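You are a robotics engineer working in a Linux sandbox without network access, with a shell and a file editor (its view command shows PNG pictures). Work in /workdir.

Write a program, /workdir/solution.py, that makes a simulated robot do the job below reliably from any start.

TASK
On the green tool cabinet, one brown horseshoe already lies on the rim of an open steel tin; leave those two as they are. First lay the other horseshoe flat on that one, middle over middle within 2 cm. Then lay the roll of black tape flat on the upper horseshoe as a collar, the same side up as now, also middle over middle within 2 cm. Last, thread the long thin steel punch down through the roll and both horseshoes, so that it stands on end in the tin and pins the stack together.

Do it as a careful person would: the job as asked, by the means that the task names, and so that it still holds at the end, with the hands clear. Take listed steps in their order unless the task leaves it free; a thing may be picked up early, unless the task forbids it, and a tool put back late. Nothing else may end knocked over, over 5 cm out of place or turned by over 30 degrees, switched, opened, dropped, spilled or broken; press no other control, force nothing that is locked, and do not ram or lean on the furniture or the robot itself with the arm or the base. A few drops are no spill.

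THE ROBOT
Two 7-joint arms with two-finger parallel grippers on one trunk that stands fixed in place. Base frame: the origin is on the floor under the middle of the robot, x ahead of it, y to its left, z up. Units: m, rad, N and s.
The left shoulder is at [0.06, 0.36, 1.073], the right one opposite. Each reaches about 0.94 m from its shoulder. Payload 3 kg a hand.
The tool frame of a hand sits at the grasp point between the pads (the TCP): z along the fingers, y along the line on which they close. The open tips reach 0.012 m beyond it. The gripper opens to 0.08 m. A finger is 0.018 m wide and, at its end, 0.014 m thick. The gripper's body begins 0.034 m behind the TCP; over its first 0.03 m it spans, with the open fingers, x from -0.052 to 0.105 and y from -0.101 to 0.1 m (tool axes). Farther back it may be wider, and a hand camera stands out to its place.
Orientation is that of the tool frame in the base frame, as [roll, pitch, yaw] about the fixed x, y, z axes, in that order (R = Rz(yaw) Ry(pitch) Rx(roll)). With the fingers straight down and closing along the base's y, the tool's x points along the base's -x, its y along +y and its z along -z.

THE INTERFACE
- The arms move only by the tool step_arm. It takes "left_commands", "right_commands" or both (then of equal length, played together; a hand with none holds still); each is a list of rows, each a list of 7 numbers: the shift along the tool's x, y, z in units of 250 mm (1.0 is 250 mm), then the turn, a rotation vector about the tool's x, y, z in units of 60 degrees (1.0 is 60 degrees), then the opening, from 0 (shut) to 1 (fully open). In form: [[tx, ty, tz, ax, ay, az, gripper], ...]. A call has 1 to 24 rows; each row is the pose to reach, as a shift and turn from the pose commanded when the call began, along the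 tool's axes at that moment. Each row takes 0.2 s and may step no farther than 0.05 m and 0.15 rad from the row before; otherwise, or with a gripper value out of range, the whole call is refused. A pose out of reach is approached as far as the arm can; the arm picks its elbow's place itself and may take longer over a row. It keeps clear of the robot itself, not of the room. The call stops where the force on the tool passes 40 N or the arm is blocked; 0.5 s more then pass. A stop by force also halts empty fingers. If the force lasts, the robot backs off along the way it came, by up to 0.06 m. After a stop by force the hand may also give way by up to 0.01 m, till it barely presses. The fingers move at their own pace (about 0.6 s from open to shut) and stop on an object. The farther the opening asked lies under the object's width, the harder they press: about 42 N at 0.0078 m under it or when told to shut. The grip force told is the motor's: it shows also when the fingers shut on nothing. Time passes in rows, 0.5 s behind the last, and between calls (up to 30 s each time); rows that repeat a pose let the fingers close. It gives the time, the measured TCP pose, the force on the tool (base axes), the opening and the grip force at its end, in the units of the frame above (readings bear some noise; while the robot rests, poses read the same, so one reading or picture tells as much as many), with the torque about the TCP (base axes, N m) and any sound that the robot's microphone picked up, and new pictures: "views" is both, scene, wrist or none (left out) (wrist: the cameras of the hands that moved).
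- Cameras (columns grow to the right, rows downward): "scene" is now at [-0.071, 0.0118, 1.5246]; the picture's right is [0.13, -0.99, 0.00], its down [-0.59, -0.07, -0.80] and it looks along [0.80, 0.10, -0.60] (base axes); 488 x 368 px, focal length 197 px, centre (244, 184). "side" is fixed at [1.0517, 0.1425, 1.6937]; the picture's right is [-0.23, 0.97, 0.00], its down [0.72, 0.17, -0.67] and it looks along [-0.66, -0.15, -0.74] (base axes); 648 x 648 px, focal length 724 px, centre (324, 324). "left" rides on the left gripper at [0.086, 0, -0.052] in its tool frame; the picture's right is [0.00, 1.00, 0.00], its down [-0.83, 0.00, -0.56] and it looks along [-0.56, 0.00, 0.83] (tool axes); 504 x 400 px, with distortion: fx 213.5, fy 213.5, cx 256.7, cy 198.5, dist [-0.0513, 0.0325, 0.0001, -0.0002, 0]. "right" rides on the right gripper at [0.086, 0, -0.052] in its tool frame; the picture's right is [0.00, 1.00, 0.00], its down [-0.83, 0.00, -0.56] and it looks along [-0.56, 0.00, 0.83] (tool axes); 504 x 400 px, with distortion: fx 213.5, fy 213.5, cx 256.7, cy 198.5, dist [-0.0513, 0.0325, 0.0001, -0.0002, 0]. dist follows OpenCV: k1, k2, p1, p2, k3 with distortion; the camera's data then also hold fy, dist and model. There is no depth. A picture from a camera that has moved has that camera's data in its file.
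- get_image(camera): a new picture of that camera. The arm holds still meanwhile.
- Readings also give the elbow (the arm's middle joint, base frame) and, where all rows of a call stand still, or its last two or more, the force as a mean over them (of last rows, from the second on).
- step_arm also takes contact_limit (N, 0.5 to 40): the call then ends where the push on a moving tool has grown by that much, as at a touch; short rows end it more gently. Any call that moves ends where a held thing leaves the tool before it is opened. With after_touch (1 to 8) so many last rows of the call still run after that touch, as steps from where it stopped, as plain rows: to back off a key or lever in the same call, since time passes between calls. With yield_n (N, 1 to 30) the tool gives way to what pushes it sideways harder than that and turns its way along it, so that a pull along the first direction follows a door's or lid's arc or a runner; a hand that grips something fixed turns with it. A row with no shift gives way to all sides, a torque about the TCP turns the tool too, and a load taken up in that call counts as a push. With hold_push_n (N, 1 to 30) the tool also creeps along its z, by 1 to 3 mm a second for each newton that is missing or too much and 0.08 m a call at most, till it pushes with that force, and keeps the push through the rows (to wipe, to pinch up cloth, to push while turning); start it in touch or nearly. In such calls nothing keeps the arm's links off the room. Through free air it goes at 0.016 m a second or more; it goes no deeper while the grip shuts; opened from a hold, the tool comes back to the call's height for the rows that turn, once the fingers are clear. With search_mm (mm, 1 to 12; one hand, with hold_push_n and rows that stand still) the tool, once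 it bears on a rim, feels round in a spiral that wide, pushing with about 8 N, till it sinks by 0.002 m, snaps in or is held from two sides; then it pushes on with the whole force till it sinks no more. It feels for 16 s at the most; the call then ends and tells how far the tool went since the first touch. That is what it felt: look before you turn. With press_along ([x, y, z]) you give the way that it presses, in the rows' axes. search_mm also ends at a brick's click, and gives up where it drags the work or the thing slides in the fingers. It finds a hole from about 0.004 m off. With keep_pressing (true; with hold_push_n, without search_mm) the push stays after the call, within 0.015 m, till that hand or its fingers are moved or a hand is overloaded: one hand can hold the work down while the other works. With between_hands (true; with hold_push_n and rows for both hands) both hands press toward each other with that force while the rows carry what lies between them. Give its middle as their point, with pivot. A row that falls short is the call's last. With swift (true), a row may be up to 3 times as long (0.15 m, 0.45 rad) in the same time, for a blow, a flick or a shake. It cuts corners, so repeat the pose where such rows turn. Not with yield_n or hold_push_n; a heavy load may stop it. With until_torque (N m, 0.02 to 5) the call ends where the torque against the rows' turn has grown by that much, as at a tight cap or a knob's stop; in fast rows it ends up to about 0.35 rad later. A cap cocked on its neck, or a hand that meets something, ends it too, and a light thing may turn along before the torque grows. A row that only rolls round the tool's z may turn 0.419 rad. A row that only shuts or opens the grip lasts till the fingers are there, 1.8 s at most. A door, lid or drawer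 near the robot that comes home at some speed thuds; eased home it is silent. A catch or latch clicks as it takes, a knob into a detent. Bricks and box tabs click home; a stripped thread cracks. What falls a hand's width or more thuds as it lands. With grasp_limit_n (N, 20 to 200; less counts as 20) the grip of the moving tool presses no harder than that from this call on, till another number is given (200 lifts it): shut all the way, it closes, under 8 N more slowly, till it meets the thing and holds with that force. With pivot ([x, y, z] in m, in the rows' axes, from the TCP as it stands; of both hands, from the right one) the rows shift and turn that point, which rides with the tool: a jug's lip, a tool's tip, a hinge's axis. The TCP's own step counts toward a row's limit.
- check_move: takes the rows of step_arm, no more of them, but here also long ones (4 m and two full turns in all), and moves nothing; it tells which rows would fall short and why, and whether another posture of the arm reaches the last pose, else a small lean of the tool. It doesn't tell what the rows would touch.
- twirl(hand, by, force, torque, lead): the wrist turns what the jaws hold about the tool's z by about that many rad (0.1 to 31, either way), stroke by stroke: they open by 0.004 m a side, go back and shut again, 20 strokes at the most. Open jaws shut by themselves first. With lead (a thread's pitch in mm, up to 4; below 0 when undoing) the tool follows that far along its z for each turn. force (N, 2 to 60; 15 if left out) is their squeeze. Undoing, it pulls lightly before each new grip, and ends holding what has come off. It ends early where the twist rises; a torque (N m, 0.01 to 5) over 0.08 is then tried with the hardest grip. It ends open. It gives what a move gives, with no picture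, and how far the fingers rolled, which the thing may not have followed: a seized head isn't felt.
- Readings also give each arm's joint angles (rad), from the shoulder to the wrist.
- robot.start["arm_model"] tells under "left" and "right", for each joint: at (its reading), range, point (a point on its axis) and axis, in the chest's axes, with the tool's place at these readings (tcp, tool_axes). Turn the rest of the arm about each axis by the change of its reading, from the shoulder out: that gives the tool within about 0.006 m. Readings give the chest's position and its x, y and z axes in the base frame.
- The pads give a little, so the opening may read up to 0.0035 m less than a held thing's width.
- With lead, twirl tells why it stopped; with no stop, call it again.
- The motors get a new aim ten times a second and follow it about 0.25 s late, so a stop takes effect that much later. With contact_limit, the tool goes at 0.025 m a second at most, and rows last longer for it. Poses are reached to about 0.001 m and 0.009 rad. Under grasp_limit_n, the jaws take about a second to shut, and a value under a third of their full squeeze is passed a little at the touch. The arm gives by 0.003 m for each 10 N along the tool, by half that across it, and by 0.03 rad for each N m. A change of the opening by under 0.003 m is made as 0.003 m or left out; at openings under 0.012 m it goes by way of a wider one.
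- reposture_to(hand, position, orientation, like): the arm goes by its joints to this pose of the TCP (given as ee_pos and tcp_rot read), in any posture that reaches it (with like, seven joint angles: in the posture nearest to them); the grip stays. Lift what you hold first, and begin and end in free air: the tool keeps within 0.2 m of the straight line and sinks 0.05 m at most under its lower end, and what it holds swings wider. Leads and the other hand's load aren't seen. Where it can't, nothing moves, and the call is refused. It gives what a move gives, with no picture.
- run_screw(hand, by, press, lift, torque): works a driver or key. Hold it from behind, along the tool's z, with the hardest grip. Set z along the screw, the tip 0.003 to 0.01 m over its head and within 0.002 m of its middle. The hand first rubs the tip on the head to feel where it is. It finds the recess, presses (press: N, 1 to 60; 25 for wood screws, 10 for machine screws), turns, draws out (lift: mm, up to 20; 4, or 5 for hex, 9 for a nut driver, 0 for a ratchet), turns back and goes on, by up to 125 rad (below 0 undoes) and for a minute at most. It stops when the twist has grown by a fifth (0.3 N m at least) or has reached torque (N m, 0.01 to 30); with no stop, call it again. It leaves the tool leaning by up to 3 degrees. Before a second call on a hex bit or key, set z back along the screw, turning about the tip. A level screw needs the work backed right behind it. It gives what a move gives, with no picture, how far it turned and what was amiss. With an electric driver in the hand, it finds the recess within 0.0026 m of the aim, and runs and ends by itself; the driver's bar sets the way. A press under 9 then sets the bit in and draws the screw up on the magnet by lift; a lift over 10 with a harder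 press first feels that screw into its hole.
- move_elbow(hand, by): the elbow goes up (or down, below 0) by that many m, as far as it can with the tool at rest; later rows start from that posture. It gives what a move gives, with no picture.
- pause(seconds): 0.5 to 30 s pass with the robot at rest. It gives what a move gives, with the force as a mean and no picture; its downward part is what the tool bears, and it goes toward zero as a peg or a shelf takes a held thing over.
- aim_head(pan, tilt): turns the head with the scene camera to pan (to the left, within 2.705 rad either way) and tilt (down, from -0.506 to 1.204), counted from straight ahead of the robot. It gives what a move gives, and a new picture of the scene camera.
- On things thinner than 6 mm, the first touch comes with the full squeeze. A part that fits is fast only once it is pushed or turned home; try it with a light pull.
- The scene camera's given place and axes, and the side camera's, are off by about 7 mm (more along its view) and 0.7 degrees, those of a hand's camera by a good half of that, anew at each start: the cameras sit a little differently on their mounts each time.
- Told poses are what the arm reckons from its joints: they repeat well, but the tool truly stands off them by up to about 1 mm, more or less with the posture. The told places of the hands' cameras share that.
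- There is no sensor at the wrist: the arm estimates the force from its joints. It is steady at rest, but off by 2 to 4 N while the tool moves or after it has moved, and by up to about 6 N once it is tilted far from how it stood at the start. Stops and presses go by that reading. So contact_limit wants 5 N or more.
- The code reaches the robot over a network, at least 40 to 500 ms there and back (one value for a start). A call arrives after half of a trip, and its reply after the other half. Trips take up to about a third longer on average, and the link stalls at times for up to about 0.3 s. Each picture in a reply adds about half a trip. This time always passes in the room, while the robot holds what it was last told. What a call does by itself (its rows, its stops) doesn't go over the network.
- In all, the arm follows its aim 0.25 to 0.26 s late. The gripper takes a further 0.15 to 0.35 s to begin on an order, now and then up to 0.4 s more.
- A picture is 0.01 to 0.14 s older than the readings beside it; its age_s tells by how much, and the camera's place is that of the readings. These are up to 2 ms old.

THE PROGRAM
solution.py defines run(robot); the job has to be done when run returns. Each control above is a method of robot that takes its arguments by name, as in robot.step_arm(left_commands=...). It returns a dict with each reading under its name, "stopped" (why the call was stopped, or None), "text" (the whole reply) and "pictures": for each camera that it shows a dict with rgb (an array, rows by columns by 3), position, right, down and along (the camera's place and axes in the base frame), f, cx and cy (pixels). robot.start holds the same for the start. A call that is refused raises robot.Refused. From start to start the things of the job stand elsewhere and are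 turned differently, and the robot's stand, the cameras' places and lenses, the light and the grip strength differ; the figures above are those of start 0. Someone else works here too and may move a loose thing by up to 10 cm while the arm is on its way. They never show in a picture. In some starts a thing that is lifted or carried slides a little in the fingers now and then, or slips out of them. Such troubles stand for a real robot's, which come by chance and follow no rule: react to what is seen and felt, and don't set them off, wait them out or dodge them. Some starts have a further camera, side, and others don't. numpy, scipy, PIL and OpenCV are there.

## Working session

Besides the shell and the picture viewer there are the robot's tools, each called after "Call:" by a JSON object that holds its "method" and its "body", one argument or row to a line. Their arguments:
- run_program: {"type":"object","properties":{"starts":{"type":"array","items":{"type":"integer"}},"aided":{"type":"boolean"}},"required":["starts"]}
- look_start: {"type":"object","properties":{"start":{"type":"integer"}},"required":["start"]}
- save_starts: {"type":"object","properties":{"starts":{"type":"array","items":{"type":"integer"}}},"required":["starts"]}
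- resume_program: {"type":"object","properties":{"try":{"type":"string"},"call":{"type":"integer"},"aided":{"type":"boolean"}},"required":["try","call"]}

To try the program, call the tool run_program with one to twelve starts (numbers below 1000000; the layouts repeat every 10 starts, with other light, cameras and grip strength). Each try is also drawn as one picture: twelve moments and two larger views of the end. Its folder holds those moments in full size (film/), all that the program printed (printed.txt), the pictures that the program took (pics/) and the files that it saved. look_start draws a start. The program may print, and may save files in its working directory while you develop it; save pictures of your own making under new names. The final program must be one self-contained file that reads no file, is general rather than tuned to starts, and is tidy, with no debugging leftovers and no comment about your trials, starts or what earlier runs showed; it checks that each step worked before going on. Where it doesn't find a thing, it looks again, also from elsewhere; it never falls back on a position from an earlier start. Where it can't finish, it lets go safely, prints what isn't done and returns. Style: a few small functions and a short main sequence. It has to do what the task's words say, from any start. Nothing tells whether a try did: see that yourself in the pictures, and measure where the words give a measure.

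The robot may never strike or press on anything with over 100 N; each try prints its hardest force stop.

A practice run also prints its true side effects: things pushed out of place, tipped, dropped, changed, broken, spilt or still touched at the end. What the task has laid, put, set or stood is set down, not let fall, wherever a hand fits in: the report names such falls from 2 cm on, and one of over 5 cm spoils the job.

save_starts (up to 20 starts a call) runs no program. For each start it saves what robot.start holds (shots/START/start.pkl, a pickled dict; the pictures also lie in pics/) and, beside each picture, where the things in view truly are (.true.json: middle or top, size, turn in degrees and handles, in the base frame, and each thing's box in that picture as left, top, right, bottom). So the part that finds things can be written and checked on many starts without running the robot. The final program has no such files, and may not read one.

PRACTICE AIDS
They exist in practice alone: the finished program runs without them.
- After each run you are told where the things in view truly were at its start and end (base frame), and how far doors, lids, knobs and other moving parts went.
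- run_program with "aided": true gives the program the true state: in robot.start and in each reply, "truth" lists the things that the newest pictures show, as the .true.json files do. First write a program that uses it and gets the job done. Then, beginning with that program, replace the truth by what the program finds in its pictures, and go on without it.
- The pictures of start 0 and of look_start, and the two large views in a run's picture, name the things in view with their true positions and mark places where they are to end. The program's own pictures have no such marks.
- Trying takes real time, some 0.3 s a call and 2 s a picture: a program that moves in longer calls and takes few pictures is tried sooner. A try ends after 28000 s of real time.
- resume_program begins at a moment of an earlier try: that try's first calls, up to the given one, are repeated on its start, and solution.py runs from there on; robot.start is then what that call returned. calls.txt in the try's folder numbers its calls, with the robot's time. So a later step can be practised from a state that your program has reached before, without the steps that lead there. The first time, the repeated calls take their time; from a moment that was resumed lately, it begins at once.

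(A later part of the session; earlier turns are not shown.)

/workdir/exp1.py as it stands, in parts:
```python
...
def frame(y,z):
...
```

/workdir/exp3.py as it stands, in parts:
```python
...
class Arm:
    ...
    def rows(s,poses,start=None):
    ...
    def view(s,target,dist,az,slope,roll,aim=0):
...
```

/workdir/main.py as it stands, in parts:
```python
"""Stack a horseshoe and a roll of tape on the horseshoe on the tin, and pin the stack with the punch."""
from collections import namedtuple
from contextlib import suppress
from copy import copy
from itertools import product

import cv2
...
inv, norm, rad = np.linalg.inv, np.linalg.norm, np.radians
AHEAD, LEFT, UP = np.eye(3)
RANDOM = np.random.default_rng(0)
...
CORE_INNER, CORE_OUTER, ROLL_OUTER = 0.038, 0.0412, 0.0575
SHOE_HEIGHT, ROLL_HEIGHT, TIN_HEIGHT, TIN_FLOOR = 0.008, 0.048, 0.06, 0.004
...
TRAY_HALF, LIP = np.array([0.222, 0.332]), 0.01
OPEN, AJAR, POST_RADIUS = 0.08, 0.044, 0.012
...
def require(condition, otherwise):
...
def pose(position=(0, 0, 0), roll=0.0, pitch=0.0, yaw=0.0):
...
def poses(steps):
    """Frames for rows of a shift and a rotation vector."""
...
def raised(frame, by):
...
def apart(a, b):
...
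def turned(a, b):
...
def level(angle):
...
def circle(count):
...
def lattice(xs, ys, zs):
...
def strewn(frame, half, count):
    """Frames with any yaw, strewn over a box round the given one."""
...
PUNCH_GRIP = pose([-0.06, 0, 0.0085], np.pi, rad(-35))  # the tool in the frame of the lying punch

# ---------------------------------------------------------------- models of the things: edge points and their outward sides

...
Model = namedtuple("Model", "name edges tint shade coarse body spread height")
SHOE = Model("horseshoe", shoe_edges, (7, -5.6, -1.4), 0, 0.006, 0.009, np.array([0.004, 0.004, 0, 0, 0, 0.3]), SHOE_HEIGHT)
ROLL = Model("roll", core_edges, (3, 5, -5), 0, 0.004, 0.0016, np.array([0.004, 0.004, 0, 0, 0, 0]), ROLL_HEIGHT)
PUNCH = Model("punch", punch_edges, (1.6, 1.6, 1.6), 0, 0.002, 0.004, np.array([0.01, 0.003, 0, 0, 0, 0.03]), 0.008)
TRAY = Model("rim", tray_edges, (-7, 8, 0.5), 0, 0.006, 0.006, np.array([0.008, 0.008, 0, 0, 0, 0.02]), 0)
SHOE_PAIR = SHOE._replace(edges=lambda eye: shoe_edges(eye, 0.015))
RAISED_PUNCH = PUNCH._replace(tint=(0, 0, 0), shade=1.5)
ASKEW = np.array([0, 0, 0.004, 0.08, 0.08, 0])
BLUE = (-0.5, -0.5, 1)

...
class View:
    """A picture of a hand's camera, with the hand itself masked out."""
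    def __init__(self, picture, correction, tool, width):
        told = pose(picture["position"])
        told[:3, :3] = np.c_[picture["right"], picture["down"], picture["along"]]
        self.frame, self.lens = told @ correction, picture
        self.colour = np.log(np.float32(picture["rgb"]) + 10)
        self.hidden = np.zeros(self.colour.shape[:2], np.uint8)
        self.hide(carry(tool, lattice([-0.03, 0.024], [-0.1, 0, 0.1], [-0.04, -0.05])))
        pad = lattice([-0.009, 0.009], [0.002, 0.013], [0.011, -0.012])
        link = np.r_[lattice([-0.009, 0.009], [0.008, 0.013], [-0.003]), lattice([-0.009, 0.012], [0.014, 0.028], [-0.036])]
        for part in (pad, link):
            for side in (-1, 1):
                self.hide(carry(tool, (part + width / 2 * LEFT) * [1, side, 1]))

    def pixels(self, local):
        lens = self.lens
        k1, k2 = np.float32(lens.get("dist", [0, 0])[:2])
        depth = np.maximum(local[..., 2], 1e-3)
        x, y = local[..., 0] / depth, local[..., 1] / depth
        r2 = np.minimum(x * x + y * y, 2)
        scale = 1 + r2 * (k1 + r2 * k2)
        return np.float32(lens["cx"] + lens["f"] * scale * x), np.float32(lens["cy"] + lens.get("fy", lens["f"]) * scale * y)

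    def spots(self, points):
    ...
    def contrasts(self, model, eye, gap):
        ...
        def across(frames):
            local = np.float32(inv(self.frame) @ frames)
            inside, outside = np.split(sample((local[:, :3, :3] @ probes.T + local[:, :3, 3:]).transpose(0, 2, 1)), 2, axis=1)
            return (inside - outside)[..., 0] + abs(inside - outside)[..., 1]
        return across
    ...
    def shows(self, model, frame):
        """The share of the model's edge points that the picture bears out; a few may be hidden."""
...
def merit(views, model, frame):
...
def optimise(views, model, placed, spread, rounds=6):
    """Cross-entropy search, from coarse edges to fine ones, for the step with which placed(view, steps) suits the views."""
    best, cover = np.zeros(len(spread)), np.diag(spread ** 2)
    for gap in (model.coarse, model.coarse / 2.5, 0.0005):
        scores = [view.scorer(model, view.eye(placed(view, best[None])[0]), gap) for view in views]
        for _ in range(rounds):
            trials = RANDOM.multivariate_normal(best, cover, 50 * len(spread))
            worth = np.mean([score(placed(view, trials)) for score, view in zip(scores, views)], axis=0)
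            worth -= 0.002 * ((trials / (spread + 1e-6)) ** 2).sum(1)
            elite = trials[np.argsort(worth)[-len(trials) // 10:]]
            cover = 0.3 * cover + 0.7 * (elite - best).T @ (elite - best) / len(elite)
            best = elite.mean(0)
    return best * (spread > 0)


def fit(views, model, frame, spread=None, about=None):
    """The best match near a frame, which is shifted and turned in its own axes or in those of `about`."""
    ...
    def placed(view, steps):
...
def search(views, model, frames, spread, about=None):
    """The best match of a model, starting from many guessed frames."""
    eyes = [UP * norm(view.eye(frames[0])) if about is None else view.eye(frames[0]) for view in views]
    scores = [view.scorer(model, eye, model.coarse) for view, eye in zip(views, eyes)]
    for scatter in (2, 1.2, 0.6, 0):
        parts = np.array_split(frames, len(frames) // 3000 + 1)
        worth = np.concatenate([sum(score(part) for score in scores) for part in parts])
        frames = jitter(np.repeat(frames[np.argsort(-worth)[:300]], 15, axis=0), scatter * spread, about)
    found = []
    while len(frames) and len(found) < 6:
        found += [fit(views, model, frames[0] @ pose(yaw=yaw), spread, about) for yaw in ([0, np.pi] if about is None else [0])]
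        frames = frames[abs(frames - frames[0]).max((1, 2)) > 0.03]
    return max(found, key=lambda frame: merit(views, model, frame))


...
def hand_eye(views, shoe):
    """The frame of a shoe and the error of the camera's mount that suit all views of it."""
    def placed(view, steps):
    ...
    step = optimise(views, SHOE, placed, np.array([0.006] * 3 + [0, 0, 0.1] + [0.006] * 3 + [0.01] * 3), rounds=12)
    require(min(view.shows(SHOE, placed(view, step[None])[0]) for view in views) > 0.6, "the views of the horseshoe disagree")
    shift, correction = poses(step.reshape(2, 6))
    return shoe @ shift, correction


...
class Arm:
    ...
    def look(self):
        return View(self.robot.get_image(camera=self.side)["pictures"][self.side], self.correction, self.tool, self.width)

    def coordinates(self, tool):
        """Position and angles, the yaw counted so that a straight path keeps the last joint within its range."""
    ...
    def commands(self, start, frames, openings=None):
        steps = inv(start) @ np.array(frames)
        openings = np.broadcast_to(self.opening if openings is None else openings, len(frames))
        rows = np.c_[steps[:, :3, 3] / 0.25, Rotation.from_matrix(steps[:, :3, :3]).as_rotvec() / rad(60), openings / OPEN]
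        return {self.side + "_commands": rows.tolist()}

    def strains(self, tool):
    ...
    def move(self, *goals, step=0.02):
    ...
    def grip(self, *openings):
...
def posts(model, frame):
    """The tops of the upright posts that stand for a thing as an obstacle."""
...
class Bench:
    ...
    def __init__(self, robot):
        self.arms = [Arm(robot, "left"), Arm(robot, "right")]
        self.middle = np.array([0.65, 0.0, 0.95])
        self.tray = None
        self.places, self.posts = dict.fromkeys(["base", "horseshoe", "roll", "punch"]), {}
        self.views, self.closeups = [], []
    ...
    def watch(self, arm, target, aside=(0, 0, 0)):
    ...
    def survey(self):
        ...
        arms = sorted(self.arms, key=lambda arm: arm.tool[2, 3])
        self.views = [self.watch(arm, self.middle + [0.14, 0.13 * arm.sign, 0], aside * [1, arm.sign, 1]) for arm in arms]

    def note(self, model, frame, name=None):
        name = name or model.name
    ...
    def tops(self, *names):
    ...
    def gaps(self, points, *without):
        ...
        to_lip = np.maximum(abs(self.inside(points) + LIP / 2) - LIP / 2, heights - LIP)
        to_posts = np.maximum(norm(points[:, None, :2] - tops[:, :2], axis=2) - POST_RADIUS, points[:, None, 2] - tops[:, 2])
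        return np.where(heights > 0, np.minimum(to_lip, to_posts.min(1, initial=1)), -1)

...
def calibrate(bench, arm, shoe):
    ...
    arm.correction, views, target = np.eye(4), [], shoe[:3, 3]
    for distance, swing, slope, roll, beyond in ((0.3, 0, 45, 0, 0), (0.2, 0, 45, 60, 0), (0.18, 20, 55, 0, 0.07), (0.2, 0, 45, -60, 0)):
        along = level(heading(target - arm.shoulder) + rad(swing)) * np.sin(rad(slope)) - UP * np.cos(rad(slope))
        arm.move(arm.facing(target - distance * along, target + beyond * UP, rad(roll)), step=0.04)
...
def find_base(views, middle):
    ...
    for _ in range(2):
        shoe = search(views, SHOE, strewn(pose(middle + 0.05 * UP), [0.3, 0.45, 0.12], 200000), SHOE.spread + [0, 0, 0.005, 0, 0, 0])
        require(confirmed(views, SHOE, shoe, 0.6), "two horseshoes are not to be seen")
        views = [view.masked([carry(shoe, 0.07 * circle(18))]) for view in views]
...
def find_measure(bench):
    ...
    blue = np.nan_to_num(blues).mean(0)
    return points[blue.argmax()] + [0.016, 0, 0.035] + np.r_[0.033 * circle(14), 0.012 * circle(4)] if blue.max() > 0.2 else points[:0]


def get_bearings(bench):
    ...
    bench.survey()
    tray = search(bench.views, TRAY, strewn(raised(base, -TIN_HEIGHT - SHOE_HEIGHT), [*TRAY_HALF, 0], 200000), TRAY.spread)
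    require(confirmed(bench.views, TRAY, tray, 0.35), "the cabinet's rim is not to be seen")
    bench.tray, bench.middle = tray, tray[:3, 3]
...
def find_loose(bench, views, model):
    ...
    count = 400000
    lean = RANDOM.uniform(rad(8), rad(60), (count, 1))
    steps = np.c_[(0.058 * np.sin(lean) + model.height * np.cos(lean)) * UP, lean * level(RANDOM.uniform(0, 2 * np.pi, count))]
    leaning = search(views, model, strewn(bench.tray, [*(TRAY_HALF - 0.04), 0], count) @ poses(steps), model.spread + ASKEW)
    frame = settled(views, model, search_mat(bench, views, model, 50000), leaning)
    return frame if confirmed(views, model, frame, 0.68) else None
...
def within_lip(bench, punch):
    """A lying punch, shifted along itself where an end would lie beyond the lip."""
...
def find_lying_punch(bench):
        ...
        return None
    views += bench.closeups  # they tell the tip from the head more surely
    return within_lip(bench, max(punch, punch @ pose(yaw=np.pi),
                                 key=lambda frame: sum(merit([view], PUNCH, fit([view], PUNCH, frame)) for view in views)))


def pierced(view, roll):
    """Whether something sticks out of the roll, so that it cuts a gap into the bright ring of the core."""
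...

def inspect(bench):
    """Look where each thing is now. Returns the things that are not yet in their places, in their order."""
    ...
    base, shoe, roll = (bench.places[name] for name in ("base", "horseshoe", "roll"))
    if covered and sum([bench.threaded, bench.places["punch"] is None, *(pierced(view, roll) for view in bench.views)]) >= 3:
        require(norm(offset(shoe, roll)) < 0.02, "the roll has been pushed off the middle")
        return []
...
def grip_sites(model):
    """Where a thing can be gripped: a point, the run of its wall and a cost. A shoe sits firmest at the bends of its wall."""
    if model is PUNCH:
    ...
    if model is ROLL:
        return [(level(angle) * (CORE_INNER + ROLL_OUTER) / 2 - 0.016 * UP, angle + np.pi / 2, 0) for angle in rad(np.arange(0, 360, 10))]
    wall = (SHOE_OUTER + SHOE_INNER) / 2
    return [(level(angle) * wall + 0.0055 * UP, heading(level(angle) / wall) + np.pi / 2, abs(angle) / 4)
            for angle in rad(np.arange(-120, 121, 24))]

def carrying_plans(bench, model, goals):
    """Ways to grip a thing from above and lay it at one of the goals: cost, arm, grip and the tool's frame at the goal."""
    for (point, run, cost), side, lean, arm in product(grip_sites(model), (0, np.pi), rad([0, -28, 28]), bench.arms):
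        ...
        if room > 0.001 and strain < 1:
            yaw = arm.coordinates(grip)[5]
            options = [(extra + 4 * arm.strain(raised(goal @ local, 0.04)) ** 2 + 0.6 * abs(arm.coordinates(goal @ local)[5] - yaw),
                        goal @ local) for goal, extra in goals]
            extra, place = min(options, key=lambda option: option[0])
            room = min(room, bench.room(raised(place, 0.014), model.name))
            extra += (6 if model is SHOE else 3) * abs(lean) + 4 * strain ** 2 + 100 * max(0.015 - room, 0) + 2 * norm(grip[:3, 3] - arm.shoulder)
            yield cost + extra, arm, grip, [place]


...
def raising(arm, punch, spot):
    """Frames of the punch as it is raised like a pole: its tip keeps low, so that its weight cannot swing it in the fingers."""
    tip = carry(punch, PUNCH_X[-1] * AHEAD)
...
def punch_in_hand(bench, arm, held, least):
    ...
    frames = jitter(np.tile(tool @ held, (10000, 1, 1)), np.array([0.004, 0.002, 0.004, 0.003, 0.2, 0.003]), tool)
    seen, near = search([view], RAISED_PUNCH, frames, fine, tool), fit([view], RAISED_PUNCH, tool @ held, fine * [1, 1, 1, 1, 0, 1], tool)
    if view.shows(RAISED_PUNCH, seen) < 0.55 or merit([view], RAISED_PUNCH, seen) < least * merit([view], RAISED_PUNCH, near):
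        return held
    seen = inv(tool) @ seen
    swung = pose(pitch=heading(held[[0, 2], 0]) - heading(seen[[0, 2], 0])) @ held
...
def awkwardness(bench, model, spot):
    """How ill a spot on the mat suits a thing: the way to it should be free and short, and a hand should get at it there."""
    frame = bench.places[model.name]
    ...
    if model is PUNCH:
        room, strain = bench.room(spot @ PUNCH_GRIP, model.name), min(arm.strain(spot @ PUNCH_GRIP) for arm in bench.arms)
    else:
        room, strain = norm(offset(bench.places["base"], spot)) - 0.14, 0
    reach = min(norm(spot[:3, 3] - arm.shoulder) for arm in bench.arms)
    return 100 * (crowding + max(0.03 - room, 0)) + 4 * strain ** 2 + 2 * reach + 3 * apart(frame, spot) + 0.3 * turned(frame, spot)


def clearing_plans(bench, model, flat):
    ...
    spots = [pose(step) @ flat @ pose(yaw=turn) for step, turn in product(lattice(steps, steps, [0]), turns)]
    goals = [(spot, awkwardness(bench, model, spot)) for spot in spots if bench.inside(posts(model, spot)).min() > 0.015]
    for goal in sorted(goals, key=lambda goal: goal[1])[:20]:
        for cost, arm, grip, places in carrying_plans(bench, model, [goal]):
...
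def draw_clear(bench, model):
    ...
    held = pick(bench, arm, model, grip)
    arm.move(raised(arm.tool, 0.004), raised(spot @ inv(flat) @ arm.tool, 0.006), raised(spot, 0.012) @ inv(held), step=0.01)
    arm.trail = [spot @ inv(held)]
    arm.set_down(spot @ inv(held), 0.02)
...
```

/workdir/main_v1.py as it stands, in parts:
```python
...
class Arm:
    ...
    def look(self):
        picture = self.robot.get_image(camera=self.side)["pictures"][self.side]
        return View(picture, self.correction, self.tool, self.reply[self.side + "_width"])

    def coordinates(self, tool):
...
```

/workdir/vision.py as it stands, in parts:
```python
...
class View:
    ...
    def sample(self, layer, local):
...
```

```bash
cd /workdir; python - <<'E'
s=open('main.py').read()
def rep(a,b):
    global s
    assert s.count(a)==1,(s.count(a),a); s=s.replace(a,b)
rep('''"""Stack a horseshoe and a roll of tape on the horseshoe on the tin, and pin the stack with the punch."""
''','''"""Stack a horseshoe and a roll of tape on the horseshoe on the tin, and pin the stack with the punch.

The things are found by matching models of their edges to the pictures of the two hand cameras. Each round looks
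the top over and does the first step that is still open, so every step is checked, and a failed one is done again.
"""
''')
rep("models of the things: edge points and their outward sides","models: edge points and their outward sides")
rep('''SHOE = Model("horseshoe", shoe_edges, (7, -5.6, -1.4), 0, 0.006, 0.009, np.array([0.004, 0.004, 0, 0, 0, 0.3]), SHOE_HEIGHT)
ROLL = Model("roll", core_edges, (3, 5, -5), 0, 0.004, 0.0016, np.array([0.004, 0.004, 0, 0, 0, 0]), ROLL_HEIGHT)
PUNCH = Model("punch", punch_edges, (1.6, 1.6, 1.6), 0, 0.002, 0.004, np.array([0.01, 0.003, 0, 0, 0, 0.03]), 0.008)
TRAY = Model("rim", tray_edges, (-7, 8, 0.5), 0, 0.006, 0.006, np.array([0.008, 0.008, 0, 0, 0, 0.02]), 0)
''','''SHOE = Model("horseshoe", shoe_edges, (7, -5.6, -1.4), 0, 0.006, 0.009, np.r_[0.004, 0.004, 0, 0, 0, 0.3], SHOE_HEIGHT)
ROLL = Model("roll", core_edges, (3, 5, -5), 0, 0.004, 0.0016, np.r_[0.004, 0.004, 0, 0, 0, 0], ROLL_HEIGHT)
PUNCH = Model("punch", punch_edges, (1.6, 1.6, 1.6), 0, 0.002, 0.004, np.r_[0.01, 0.003, 0, 0, 0, 0.03], 0.008)
TRAY = Model("rim", tray_edges, (-7, 8, 0.5), 0, 0.006, 0.006, np.r_[0.008, 0.008, 0, 0, 0, 0.02], 0)
''')
rep("ASKEW = np.array([0, 0, 0.004, 0.08, 0.08, 0])\n","ASKEW = np.r_[0, 0, 0.004, 0.08, 0.08, 0]  # the further spread for a ring that may not lie level\n")
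rep('''        link = np.r_[lattice([-0.009, 0.009], [0.008, 0.013], [-0.003]), lattice([-0.009, 0.012], [0.014, 0.028], [-0.036])]
''','''        link = np.r_[lattice([-0.009, 0.009], [0.008, 0.013], [-0.003]),
                     lattice([-0.009, 0.012], [0.014, 0.028], [-0.036])]
''')
rep('''        return np.float32(lens["cx"] + lens["f"] * scale * x), np.float32(lens["cy"] + lens.get("fy", lens["f"]) * scale * y)
''','''        return (np.float32(lens["cx"] + lens["f"] * scale * x),
                np.float32(lens["cy"] + lens.get("fy", lens["f"]) * scale * y))
''')
rep('''            inside, outside = np.split(sample((local[:, :3, :3] @ probes.T + local[:, :3, 3:]).transpose(0, 2, 1)), 2, axis=1)
''','''            readings = sample((local[:, :3, :3] @ probes.T + local[:, :3, 3:]).transpose(0, 2, 1))
            inside, outside = np.split(readings, 2, axis=1)
''')
rep('''"""Cross-entropy search, from coarse edges to fine ones, for the step with which placed(view, steps) suits the views."""''','''"""Cross-entropy search, from coarse edges to fine, for the step with which placed(view, steps) fits best."""''')
rep('''    found = []
    while len(frames) and len(found) < 6:
        found += [fit(views, model, frames[0] @ pose(yaw=yaw), spread, about) for yaw in ([0, np.pi] if about is None else [0])]
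''','''    found, yaws = [], [0, np.pi] if about is None else [0]
    while len(frames) and len(found) < 6:
        found += [fit(views, model, frames[0] @ pose(yaw=yaw), spread, about) for yaw in yaws]
''')
rep('''    require(min(view.shows(SHOE, placed(view, step[None])[0]) for view in views) > 0.6, "the views of the horseshoe disagree")
''','''    least = min(view.shows(SHOE, placed(view, step[None])[0]) for view in views)
    require(least > 0.6, "the views of the horseshoe disagree")
''')
rep('''        return View(self.robot.get_image(camera=self.side)["pictures"][self.side], self.correction, self.tool, self.width)
''','''        picture = self.robot.get_image(camera=self.side)["pictures"][self.side]
        return View(picture, self.correction, self.tool, self.width)
''')
rep('''        rows = np.c_[steps[:, :3, 3] / 0.25, Rotation.from_matrix(steps[:, :3, :3]).as_rotvec() / rad(60), openings / OPEN]
        return {self.side + "_commands": rows.tolist()}
''','''        turns = Rotation.from_matrix(steps[:, :3, :3]).as_rotvec()
        return {self.side + "_commands": np.c_[steps[:, :3, 3] / 0.25, turns / rad(60), openings / OPEN].tolist()}
''')
rep('''        self.views = [self.watch(arm, self.middle + [0.14, 0.13 * arm.sign, 0], aside * [1, arm.sign, 1]) for arm in arms]
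''','''        self.views = [self.watch(arm, self.middle + [0.14, 0.13 * arm.sign, 0], aside * [1, arm.sign, 1])
                      for arm in arms]
''')
rep('''        self.middle = np.array([0.65, 0.0, 0.95])
''','''        self.middle = np.array([0.65, 0.0, 0.95])  # of the top; until it is found, just where to look first
''')
rep('''        to_posts = np.maximum(norm(points[:, None, :2] - tops[:, :2], axis=2) - POST_RADIUS, points[:, None, 2] - tops[:, 2])
''','''        ways = points[:, None] - tops
        to_posts = np.maximum(norm(ways[..., :2], axis=2) - POST_RADIUS, ways[..., 2])
''')
rep('''    for distance, swing, slope, roll, beyond in ((0.3, 0, 45, 0, 0), (0.2, 0, 45, 60, 0), (0.18, 20, 55, 0, 0.07), (0.2, 0, 45, -60, 0)):
''','''    looks = (0.3, 0, 45, 0, 0), (0.2, 0, 45, 60, 0), (0.18, 20, 55, 0, 0.07), (0.2, 0, 45, -60, 0)
    for distance, swing, slope, roll, beyond in looks:
''')
rep('''        shoe = search(views, SHOE, strewn(pose(middle + 0.05 * UP), [0.3, 0.45, 0.12], 200000), SHOE.spread + [0, 0, 0.005, 0, 0, 0])
''','''        guesses = strewn(pose(middle + 0.05 * UP), [0.3, 0.45, 0.12], 200000)
        shoe = search(views, SHOE, guesses, SHOE.spread + [0, 0, 0.005, 0, 0, 0])
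''')
rep('''    return points[blue.argmax()] + [0.016, 0, 0.035] + np.r_[0.033 * circle(14), 0.012 * circle(4)] if blue.max() > 0.2 else points[:0]
''','''    tops = points[blue.argmax()] + [0.016, 0, 0.035] + np.r_[0.033 * circle(14), 0.012 * circle(4)]
    return tops if blue.max() > 0.2 else tops[:0]
''')
rep('''    tray = search(bench.views, TRAY, strewn(raised(base, -TIN_HEIGHT - SHOE_HEIGHT), [*TRAY_HALF, 0], 200000), TRAY.spread)
''','''    guesses = strewn(raised(base, -TIN_HEIGHT - SHOE_HEIGHT), [*TRAY_HALF, 0], 200000)
    tray = search(bench.views, TRAY, guesses, TRAY.spread)
''')
rep('''    lean = RANDOM.uniform(rad(8), rad(60), (count, 1))
    steps = np.c_[(0.058 * np.sin(lean) + model.height * np.cos(lean)) * UP, lean * level(RANDOM.uniform(0, 2 * np.pi, count))]
    leaning = search(views, model, strewn(bench.tray, [*(TRAY_HALF - 0.04), 0], count) @ poses(steps), model.spread + ASKEW)
''','''    lean, axis = RANDOM.uniform(rad(8), rad(60), (count, 1)), level(RANDOM.uniform(0, 2 * np.pi, count))
    steps = np.c_[(ROLL_OUTER * np.sin(lean) + model.height * np.cos(lean)) * UP, lean * axis]
    guesses = strewn(bench.tray, [*(TRAY_HALF - 0.04), 0], count) @ poses(steps)
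    leaning = search(views, model, guesses, model.spread + ASKEW)
''')
rep('''    views += bench.closeups  # they tell the tip from the head more surely
    return within_lip(bench, max(punch, punch @ pose(yaw=np.pi),
                                 key=lambda frame: sum(merit([view], PUNCH, fit([view], PUNCH, frame)) for view in views)))
''','''    views += bench.closeups  # they tell the tip from the head more surely
    ways = [punch, punch @ pose(yaw=np.pi)]
    merits = [sum(merit([view], PUNCH, fit([view], PUNCH, way)) for view in views) for way in ways]
    return within_lip(bench, ways[np.argmax(merits)])
''')
rep('''def inspect(bench):''','''def pinned(bench):
    """Whether the punch stands in the stack, by at least three of four signs."""
    signs = [pierced(view, bench.places["roll"]) for view in bench.views]
    return sum([bench.threaded, bench.places["punch"] is None, *signs]) >= 3


def inspect(bench):''')
rep('''    if covered and sum([bench.threaded, bench.places["punch"] is None, *(pierced(view, roll) for view in bench.views)]) >= 3:
''','''    if covered and pinned(bench):
''')
rep('''"""Where a thing can be gripped: a point, the run of its wall and a cost. A shoe sits firmest at the bends of its wall."""''','''"""Where a thing can be gripped: a point, the run of its wall and a cost. A shoe is taken where its wall bends."""''')
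rep('''        return [(level(angle) * (CORE_INNER + ROLL_OUTER) / 2 - 0.016 * UP, angle + np.pi / 2, 0) for angle in rad(np.arange(0, 360, 10))]
''','''        return [(level(angle) * (CORE_INNER + ROLL_OUTER) / 2 - 0.016 * UP, angle + np.pi / 2, 0)
                for angle in rad(np.arange(0, 360, 10))]
''')
rep('''"""Ways to grip a thing from above and lay it at one of the goals: cost, arm, grip and the tool's frame at the goal."""''','''"""Ways to grip a thing from above and lay it at one of the goals: cost, arm, grip and the tool's last frame."""''')
rep('''            yaw = arm.coordinates(grip)[5]
            options = [(extra + 4 * arm.strain(raised(goal @ local, 0.04)) ** 2 + 0.6 * abs(arm.coordinates(goal @ local)[5] - yaw),
                        goal @ local) for goal, extra in goals]
            extra, place = min(options, key=lambda option: option[0])
            room = min(room, bench.room(raised(place, 0.014), model.name))
            extra += (6 if model is SHOE else 3) * abs(lean) + 4 * strain ** 2 + 100 * max(0.015 - room, 0) + 2 * norm(grip[:3, 3] - arm.shoulder)
            yield cost + extra, arm, grip, [place]
''','''            extra, place = easiest(arm, grip, [(goal @ local, extra) for goal, extra in goals])
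            room = min(room, bench.room(raised(place, 0.014), model.name))
            cost += (6 if model is SHOE else 3) * abs(lean) + 4 * strain ** 2 + 100 * max(0.015 - room, 0)
            yield cost + extra + 2 * norm(grip[:3, 3] - arm.shoulder), arm, grip, [place]
''')
rep('''def carrying_plans(bench, model, goals):''','''def easiest(arm, grip, places):
    """Of frames of the tool, each with a cost: the lowest cost with that of the way from the grip, and its frame."""
    yaw = arm.coordinates(grip)[5]
    costs = [cost + 4 * arm.strain(raised(place, 0.04)) ** 2 + 0.6 * abs(arm.coordinates(place)[5] - yaw)
             for place, cost in places]
    return min(costs), places[np.argmin(costs)][0]


def carrying_plans(bench, model, goals):''')
rep('''"""Frames of the punch as it is raised like a pole: its tip keeps low, so that its weight cannot swing it in the fingers."""''','''"""Frames of the punch as it is raised like a pole: its tip keeps low, so that it cannot swing in the fingers."""''')
rep('''    seen, near = search([view], RAISED_PUNCH, frames, fine, tool), fit([view], RAISED_PUNCH, tool @ held, fine * [1, 1, 1, 1, 0, 1], tool)
    if view.shows(RAISED_PUNCH, seen) < 0.55 or merit([view], RAISED_PUNCH, seen) < least * merit([view], RAISED_PUNCH, near):
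        return held
''','''    seen = search([view], RAISED_PUNCH, frames, fine, tool)
    near = fit([view], RAISED_PUNCH, tool @ held, fine * [1, 1, 1, 1, 0, 1], tool)
    better = merit([view], RAISED_PUNCH, seen) >= least * merit([view], RAISED_PUNCH, near)
    if not better or view.shows(RAISED_PUNCH, seen) < 0.55:
        return held
''')
rep('''"""How ill a spot on the mat suits a thing: the way to it should be free and short, and a hand should get at it there."""''','''"""How ill a spot on the mat suits a thing: the way should be free and short, and leave a hand room there."""''')
rep('''        room, strain = bench.room(spot @ PUNCH_GRIP, model.name), min(arm.strain(spot @ PUNCH_GRIP) for arm in bench.arms)
''','''        grip = spot @ PUNCH_GRIP
        room, strain = bench.room(grip, model.name), min(arm.strain(grip) for arm in bench.arms)
''')
rep('''    return 100 * (crowding + max(0.03 - room, 0)) + 4 * strain ** 2 + 2 * reach + 3 * apart(frame, spot) + 0.3 * turned(frame, spot)
''','''    effort = 4 * strain ** 2 + 2 * reach + 3 * apart(frame, spot) + 0.3 * turned(frame, spot)
    return 100 * (crowding + max(0.03 - room, 0)) + effort
''')
rep('''    goals = [(spot, awkwardness(bench, model, spot)) for spot in spots if bench.inside(posts(model, spot)).min() > 0.015]
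''','''    spots = [spot for spot in spots if bench.inside(posts(model, spot)).min() > 0.015]
    goals = [(spot, awkwardness(bench, model, spot)) for spot in spots]
''')
rep('''    arm.move(raised(arm.tool, 0.004), raised(spot @ inv(flat) @ arm.tool, 0.006), raised(spot, 0.012) @ inv(held), step=0.01)
''','''    drawn = spot @ inv(flat) @ arm.tool
    arm.move(raised(arm.tool, 0.004), raised(drawn, 0.006), raised(spot, 0.012) @ inv(held), step=0.01)
''')
open('main.py','w').write(s)
E
awk 'length>120{print NR": "$0}' main.py; wc -l main.py; python -c "import main"; sed -n '/^def cramped/,/^def awk/p' main.py | head -8
```

```text
1010 main.py
def cramped(bench, model):
    frame = bench.places[model.name]
    if model is PUNCH:
        return not any(punch_plans(bench))
    return not bench.on_stack(frame) and (tilt(frame) > rad(4) or norm(offset(bench.places["base"], frame)) < 0.135)


def awkwardness(bench, model, spot):
```

```bash
cd /workdir; cp main.py solution.py; grep -nE "open\(|truth|import " solution.py
```

```text
6:from collections import namedtuple
7:from contextlib import suppress
8:from copy import copy
9:from itertools import product
11:import cv2
12:import numpy as np
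13:from scipy.spatial.transform import Rotation
```

Call:
{"method": "run_program", "body": {
  "starts": [100,101,102,103,104,105,106,107,108,109]
}}

```text
start 100: the program ran to its end; ended at 244 s after 123 calls; force stops 0; side effects: none; picture: runs/017_start100/film.png
truly, at the start (base frame, m): horseshoe middle [0.516, -0.129, 0.964], turned 40.0 degrees; horseshoe middle [0.686, -0.004, 1.024], turned 22.0 degrees; duct tape middle [0.658, 0.248, 0.984], turned -96.0 degrees; hot punch middle [0.555, 0.08, 0.968], turned -90.0 degrees; offcut tin middle [0.689, -0.011, 0.99], turned 22.0 degrees; top tool cabinet drawer middle [0.581, 0.08, 0.872], slid to 0.0 (shut 0.0, open 0.375); tape measure middle [0.819, -0.14, 0.993], turned -90.0 degrees
truly, at the end (base frame, m): horseshoe middle [0.685, -0.004, 1.032], turned 44.0 degrees; horseshoe middle [0.686, -0.004, 1.024], turned 23.0 degrees; duct tape middle [0.69, -0.01, 1.06], turned -92.0 degrees; hot punch middle [0.712, 0.002, 1.057], turned -37.0 degrees; offcut tin middle [0.689, -0.011, 0.99], turned 23.0 degrees
truly, parts that move: top tool cabinet drawer slides from 0 (shut) to 375 (open) mm: 0 at the start, 0 to 0 on the way, 0 at the end; second tool cabinet drawer slides from 0 (shut) to 375 (open) mm: 0 at the start, 0 to 0 on the way, 0 at the end; third tool cabinet drawer slides from 0 (shut) to 375 (open) mm: 0 at the start, 0 to 0 on the way, 0 at the end; fourth tool cabinet drawer slides from 0 (shut) to 375 (open) mm: 0 at the start, 0 to 0 on the way, 0 at the end
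Done: the horseshoes and the roll are stacked, and the punch stands in the tin.

start 101: the program ran to its end; ended at 203 s after 108 calls; force stops 0; side effects: none; picture: runs/017_start101/film.png
truly, at the start (base frame, m): horseshoe middle [0.644, -0.228, 0.964], turned -70.0 degrees; horseshoe middle [0.735, 0.019, 1.024], turned 114.0 degrees; duct tape middle [0.79, 0.171, 0.984], turned -71.0 degrees; hot punch middle [0.555, 0.03, 0.968], turned -90.0 degrees; offcut tin middle [0.742, 0.022, 0.99], turned 114.0 degrees; tape measure middle [0.819, -0.19, 0.993], turned -90.0 degrees; top tool cabinet drawer middle [0.581, 0.03, 0.872], slid to 0.0 (shut 0.0, open 0.375)
truly, at the end (base frame, m): horseshoe middle [0.739, 0.015, 1.032], turned 175.0 degrees; horseshoe middle [0.735, 0.019, 1.024], turned 114.0 degrees; duct tape middle [0.743, 0.019, 1.06], turned -80.0 degrees; hot punch middle [0.763, 0.032, 1.057], turned -36.0 degrees; offcut tin middle [0.742, 0.022, 0.99], turned 114.0 degrees
truly, parts that move: top tool cabinet drawer slides from 0 (shut) to 375 (open) mm: 0 at the start, 0 to 0 on the way, 0 at the end; second tool cabinet drawer slides from 0 (shut) to 375 (open) mm: 0 at the start, 0 to 0 on the way, 0 at the end; third tool cabinet drawer slides from 0 (shut) to 375 (open) mm: 0 at the start, 0 to 0 on the way, 0 at the end; fourth tool cabinet drawer slides from 0 (shut) to 375 (open) mm: 0 at the start, 0 to 0 on the way, 0 at the end
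Done: the horseshoes and the roll are stacked, and the punch stands in the tin.

start 102: the program ran to its end; ended at 206 s after 108 calls; force stops 0; side effects: none; picture: runs/017_start102/film.png
truly, at the start (base frame, m): horseshoe middle [0.479, -0.176, 0.964], turned 43.0 degrees; horseshoe middle [0.634, -0.043, 1.024], turned -96.0 degrees; duct tape middle [0.642, 0.285, 0.984], turned -124.0 degrees; hot punch middle [0.505, 0.08, 0.968], turned -90.0 degrees; offcut tin middle [0.626, -0.042, 0.99], turned -96.0 degrees; tape measure middle [0.769, -0.14, 0.993], turned -90.0 degrees; top tool cabinet drawer middle [0.531, 0.08, 0.872], slid to 0.0 (shut 0.0, open 0.375)
truly, at the end (base frame, m): horseshoe middle [0.63, -0.035, 1.032], turned -15.0 degrees; horseshoe middle [0.634, -0.043, 1.024], turned -96.0 degrees; duct tape middle [0.63, -0.044, 1.06], turned -130.0 degrees; hot punch middle [0.654, -0.035, 1.057], turned -42.0 degrees; offcut tin middle [0.626, -0.042, 0.99], turned -96.0 degrees; tape measure middle [0.769, -0.14, 0.993], turned -90.0 degrees
truly, parts that move: top tool cabinet drawer slides from 0 (shut) to 375 (open) mm: 0 at the start, 0 to 0 on the way, 0 at the end; second tool cabinet drawer slides from 0 (shut) to 375 (open) mm: 0 at the start, 0 to 0 on the way, 0 at the end; third tool cabinet drawer slides from 0 (shut) to 375 (open) mm: 0 at the start, 0 to 0 on the way, 0 at the end; fourth tool cabinet drawer slides from 0 (shut) to 375 (open) mm: 0 at the start, 0 to 0 on the way, 0 at the end
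Done: the horseshoes and the roll are stacked, and the punch stands in the tin.

start 103: the program ran to its end; ended at 259 s after 121 calls; force stops 0; side effects: none; picture: runs/017_start103/film.png
truly, at the start (base frame, m): horseshoe middle [0.709, -0.172, 0.964], turned -15.0 degrees; horseshoe middle [0.734, 0.015, 1.024], turned 70.0 degrees; duct tape middle [0.812, 0.204, 0.984], turned 168.0 degrees; hot punch middle [0.555, 0.03, 0.968], turned -90.0 degrees; offcut tin middle [0.741, 0.013, 0.99], turned 70.0 degrees; top tool cabinet drawer middle [0.581, 0.03, 0.872], slid to 0.0 (shut 0.0, open 0.375)
truly, at the end (base frame, m): horseshoe middle [0.743, 0.021, 1.032], turned -11.0 degrees; horseshoe middle [0.734, 0.015, 1.024], turned 70.0 degrees; duct tape middle [0.741, 0.012, 1.06], turned 168.0 degrees; hot punch middle [0.763, 0.022, 1.057], turned -33.0 degrees; offcut tin middle [0.741, 0.013, 0.99], turned 70.0 degrees
truly, parts that move: top tool cabinet drawer slides from 0 (shut) to 375 (open) mm: 0 at the start, 0 to 0 on the way, 0 at the end; second tool cabinet drawer slides from 0 (shut) to 375 (open) mm: 0 at the start, 0 to 0 on the way, 0 at the end; third tool cabinet drawer slides from 0 (shut) to 375 (open) mm: 0 at the start, 0 to 0 on the way, 0 at the end; fourth tool cabinet drawer slides from 0 (shut) to 375 (open) mm: 0 at the start, 0 to 0 on the way, 0 at the end
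Done: the horseshoes and the roll are stacked, and the punch stands in the tin.

start 104: the program ran to its end; ended at 225 s after 108 calls; force stops 0; side effects: none; picture: runs/017_start104/film.png
truly, at the start (base frame, m): horseshoe middle [0.467, -0.159, 0.964], turned 106.0 degrees; horseshoe middle [0.687, 0.044, 1.024], turned -86.0 degrees; duct tape middle [0.479, 0.335, 0.984], turned 49.0 degrees; hot punch middle [0.505, 0.08, 0.968], turned -90.0 degrees; offcut tin middle [0.679, 0.044, 0.99], turned -86.0 degrees; top tool cabinet drawer middle [0.531, 0.08, 0.872], slid to 0.0 (shut 0.0, open 0.375); tape measure middle [0.769, -0.14, 0.993], turned -90.0 degrees
truly, at the end (base frame, m): horseshoe middle [0.685, 0.037, 1.032], turned -155.0 degrees; horseshoe middle [0.687, 0.044, 1.024], turned -86.0 degrees; duct tape middle [0.68, 0.044, 1.06], turned 21.0 degrees; hot punch middle [0.701, 0.057, 1.058], turned -35.0 degrees; offcut tin middle [0.679, 0.044, 0.99], turned -86.0 degrees; tape measure middle [0.769, -0.14, 0.993], turned -90.0 degrees
truly, parts that move: top tool cabinet drawer slides from 0 (shut) to 375 (open) mm: 0 at the start, 0 to 0 on the way, 0 at the end; second tool cabinet drawer slides from 0 (shut) to 375 (open) mm: 0 at the start, 0 to 0 on the way, 0 at the end; third tool cabinet drawer slides from 0 (shut) to 375 (open) mm: 0 at the start, 0 to 0 on the way, 0 at the end; fourth tool cabinet drawer slides from 0 (shut) to 375 (open) mm: 0 at the start, 0 to 0 on the way, 0 at the end
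Done: the horseshoes and the roll are stacked, and the punch stands in the tin.

start 105: the program ran to its end; ended at 205 s after 108 calls; force stops 0; side effects: none; picture: runs/017_start105/film.png
truly, at the start (base frame, m): horseshoe middle [0.705, -0.229, 0.964], turned -8.0 degrees; horseshoe middle [0.744, -0.012, 1.024], turned 172.0 degrees; duct tape middle [0.78, 0.151, 0.984], turned 28.0 degrees; hot punch middle [0.555, -0.02, 0.968], turned -90.0 degrees; offcut tin middle [0.745, -0.004, 0.99], turned 172.0 degrees
truly, at the end (base frame, m): horseshoe middle [0.738, -0.006, 1.032], turned 91.0 degrees; horseshoe middle [0.744, -0.012, 1.024], turned 172.0 degrees; duct tape middle [0.744, -0.01, 1.06], turned 25.0 degrees; hot punch middle [0.765, -0.022, 1.057], turned 87.0 degrees; offcut tin middle [0.745, -0.004, 0.99], turned 172.0 degrees
truly, parts that move: top tool cabinet drawer slides from 0 (shut) to 375 (open) mm: 0 at the start, 0 to 0 on the way, 0 at the end; second tool cabinet drawer slides from 0 (shut) to 375 (open) mm: 0 at the start, 0 to 0 on the way, 0 at the end; third tool cabinet drawer slides from 0 (shut) to 375 (open) mm: 0 at the start, 0 to 0 on the way, 0 at the end; fourth tool cabinet drawer slides from 0 (shut) to 375 (open) mm: 0 at the start, 0 to 0 on the way, 0 at the end
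Done: the horseshoes and the roll are stacked, and the punch stands in the tin.

start 106: the program ran to its end; ended at 230 s after 108 calls; force stops 0; side effects: none; picture: runs/017_start106/film.png
truly, at the start (base frame, m): horseshoe middle [0.621, -0.152, 0.964], turned 123.0 degrees; horseshoe middle [0.7, 0.151, 1.024], turned -80.0 degrees; duct tape middle [0.476, 0.326, 0.984], turned -32.0 degrees; hot punch middle [0.505, 0.08, 0.968], turned -90.0 degrees; offcut tin middle [0.693, 0.15, 0.99], turned -80.0 degrees; tape measure middle [0.769, -0.14, 0.993], turned -90.0 degrees; top tool cabinet drawer middle [0.531, 0.08, 0.872], slid to 0.0 (shut 0.0, open 0.375)
truly, at the end (base frame, m): horseshoe middle [0.697, 0.145, 1.032], turned -161.0 degrees; horseshoe middle [0.701, 0.151, 1.024], turned -80.0 degrees; duct tape middle [0.696, 0.152, 1.06], turned -33.0 degrees; hot punch middle [0.715, 0.166, 1.057], turned -25.0 degrees; offcut tin middle [0.693, 0.15, 0.99], turned -80.0 degrees; tape measure middle [0.769, -0.14, 0.993], turned -90.0 degrees; top tool cabinet drawer middle [0.531, 0.08, 0.872], slid to 0.0 (shut 0.0, open 0.375)
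truly, parts that move: top tool cabinet drawer slides from 0 (shut) to 375 (open) mm: 0 at the start, 0 to 0 on the way, 0 at the end; second tool cabinet drawer slides from 0 (shut) to 375 (open) mm: 0 at the start, 0 to 0 on the way, 0 at the end; third tool cabinet drawer slides from 0 (shut) to 375 (open) mm: 0 at the start, 0 to 0 on the way, 0 at the end; fourth tool cabinet drawer slides from 0 (shut) to 375 (open) mm: 0 at the start, 0 to 0 on the way, 0 at the end
Done: the horseshoes and the roll are stacked, and the punch stands in the tin.

start 107: the program ran to its end; ended at 274 s after 126 calls; force stops 0; side effects: none; picture: runs/017_start107/film.png
truly, at the start (base frame, m): horseshoe middle [0.62, -0.192, 0.964], turned 103.0 degrees; horseshoe middle [0.733, 0.092, 1.024], turned 141.0 degrees; duct tape middle [0.62, 0.345, 0.984], turned 77.0 degrees; hot punch middle [0.555, 0.08, 0.968], turned -90.0 degrees; offcut tin middle [0.738, 0.098, 0.99], turned 141.0 degrees; tape measure middle [0.819, -0.14, 0.993], turned -90.0 degrees
truly, at the end (base frame, m): horseshoe middle [0.731, 0.095, 1.032], turned 102.0 degrees; horseshoe middle [0.733, 0.092, 1.024], turned 141.0 degrees; duct tape middle [0.739, 0.098, 1.06], turned 80.0 degrees; hot punch middle [0.759, 0.114, 1.058], turned -28.0 degrees; offcut tin middle [0.738, 0.098, 0.99], turned 141.0 degrees
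truly, parts that move: top tool cabinet drawer slides from 0 (shut) to 375 (open) mm: 0 at the start, 0 to 0 on the way, 0 at the end; second tool cabinet drawer slides from 0 (shut) to 375 (open) mm: 0 at the start, 0 to 0 on the way, 0 at the end; third tool cabinet drawer slides from 0 (shut) to 375 (open) mm: 0 at the start, 0 to 0 on the way, 0 at the end; fourth tool cabinet drawer slides from 0 (shut) to 375 (open) mm: 0 at the start, 0 to 0 on the way, 0 at the end
Done: the horseshoes and the roll are stacked, and the punch stands in the tin.

start 108: the program ran to its end; ended at 250 s after 126 calls; force stops 0; side effects: none; picture: runs/017_start108/film.png
truly, at the start (base frame, m): horseshoe middle [0.645, -0.127, 0.964], turned 161.0 degrees; horseshoe middle [0.679, 0.018, 1.024], turned 149.0 degrees; duct tape middle [0.697, 0.218, 0.984], turned 17.0 degrees; hot punch middle [0.505, 0.03, 0.968], turned -90.0 degrees; offcut tin middle [0.683, 0.025, 0.99], turned 149.0 degrees; tape measure middle [0.769, -0.19, 0.993], turned -90.0 degrees; top tool cabinet drawer middle [0.531, 0.03, 0.872], slid to 0.0 (shut 0.0, open 0.375)
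truly, at the end (base frame, m): horseshoe middle [0.679, 0.018, 1.032], turned 158.0 degrees; horseshoe middle [0.679, 0.018, 1.024], turned 149.0 degrees; duct tape middle [0.684, 0.025, 1.06], turned 30.0 degrees; hot punch middle [0.706, 0.038, 1.058], turned -35.0 degrees; offcut tin middle [0.683, 0.025, 0.99], turned 149.0 degrees; tape measure middle [0.769, -0.19, 0.993], turned -90.0 degrees
truly, parts that move: top tool cabinet drawer slides from 0 (shut) to 375 (open) mm: 0 at the start, 0 to 0 on the way, 0 at the end; second tool cabinet drawer slides from 0 (shut) to 375 (open) mm: 0 at the start, 0 to 0 on the way, 0 at the end; third tool cabinet drawer slides from 0 (shut) to 375 (open) mm: 0 at the start, 0 to 0 on the way, 0 at the end; fourth tool cabinet drawer slides from 0 (shut) to 375 (open) mm: 0 at the start, 0 to 0 on the way, 0 at the end
Done: the horseshoes and the roll are stacked, and the punch stands in the tin.

start 109: the program ran to its end; ended at 288 s after 146 calls; force stops 0; side effects: none; picture: runs/017_start109/film.png
truly, at the start (base frame, m): horseshoe middle [0.538, -0.154, 0.964], turned -46.0 degrees; horseshoe middle [0.668, 0.08, 1.024], turned -90.0 degrees; duct tape middle [0.759, 0.347, 0.984], turned 123.0 degrees; hot punch middle [0.505, 0.08, 0.968], turned -90.0 degrees; offcut tin middle [0.66, 0.08, 0.99], turned -90.0 degrees; tape measure middle [0.769, -0.14, 0.993], turned -90.0 degrees; top tool cabinet drawer middle [0.531, 0.08, 0.872], slid to 0.0 (shut 0.0, open 0.375)
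truly, at the end (base frame, m): horseshoe middle [0.67, 0.082, 1.032], turned -51.0 degrees; horseshoe middle [0.668, 0.08, 1.024], turned -90.0 degrees; duct tape middle [0.664, 0.079, 1.06], turned 124.0 degrees; hot punch middle [0.685, 0.093, 1.057], turned -32.0 degrees; offcut tin middle [0.66, 0.08, 0.99], turned -90.0 degrees; tape measure middle [0.769, -0.14, 0.993], turned -90.0 degrees
truly, parts that move: top tool cabinet drawer slides from 0 (shut) to 375 (open) mm: 0 at the start, 0 to 0 on the way, 0 at the end; second tool cabinet drawer slides from 0 (shut) to 375 (open) mm: 0 at the start, 0 to 0 on the way, 0 at the end; third tool cabinet drawer slides from 0 (shut) to 375 (open) mm: 0 at the start, 0 to 0 on the way, 0 at the end; fourth tool cabinet drawer slides from 0 (shut) to 375 (open) mm: 0 at the start, 0 to 0 on the way, 0 at the end
Done: the horseshoes and the roll are stacked, and the punch stands in the tin.
```

```bash
cd /workdir; for s in 100 103 107 108 109; do echo == $s; grep -vE "get_image|check_move" runs/017_start$s/calls.txt | grep -iE "left the|slip|leaves|lost|stop" | cut -c1-170 | head -12; done; head -5 runs/017_start100/calls.txt | cut -c1-200; ls runs/017_start100 runs/017_start100/film
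```

```text
== 100
== 103
== 107
== 108
== 109
1 0.1 s get_image
2 0.2 s get_image
3 1.7 s step_arm
4 1.8 s get_image
5 3.3 s step_arm
runs/017_start100:
calls.txt
film
film.png
pics
printed.txt
solution.py

runs/017_start100/film:
00_0s.png
01_21s.png
02_36s.png
03_57s.png
04_75s.png
05_92s.png
06_103s.png
07_131s.png
08_157s.png
09_190s.png
10_213s.png
11_244s.png
```

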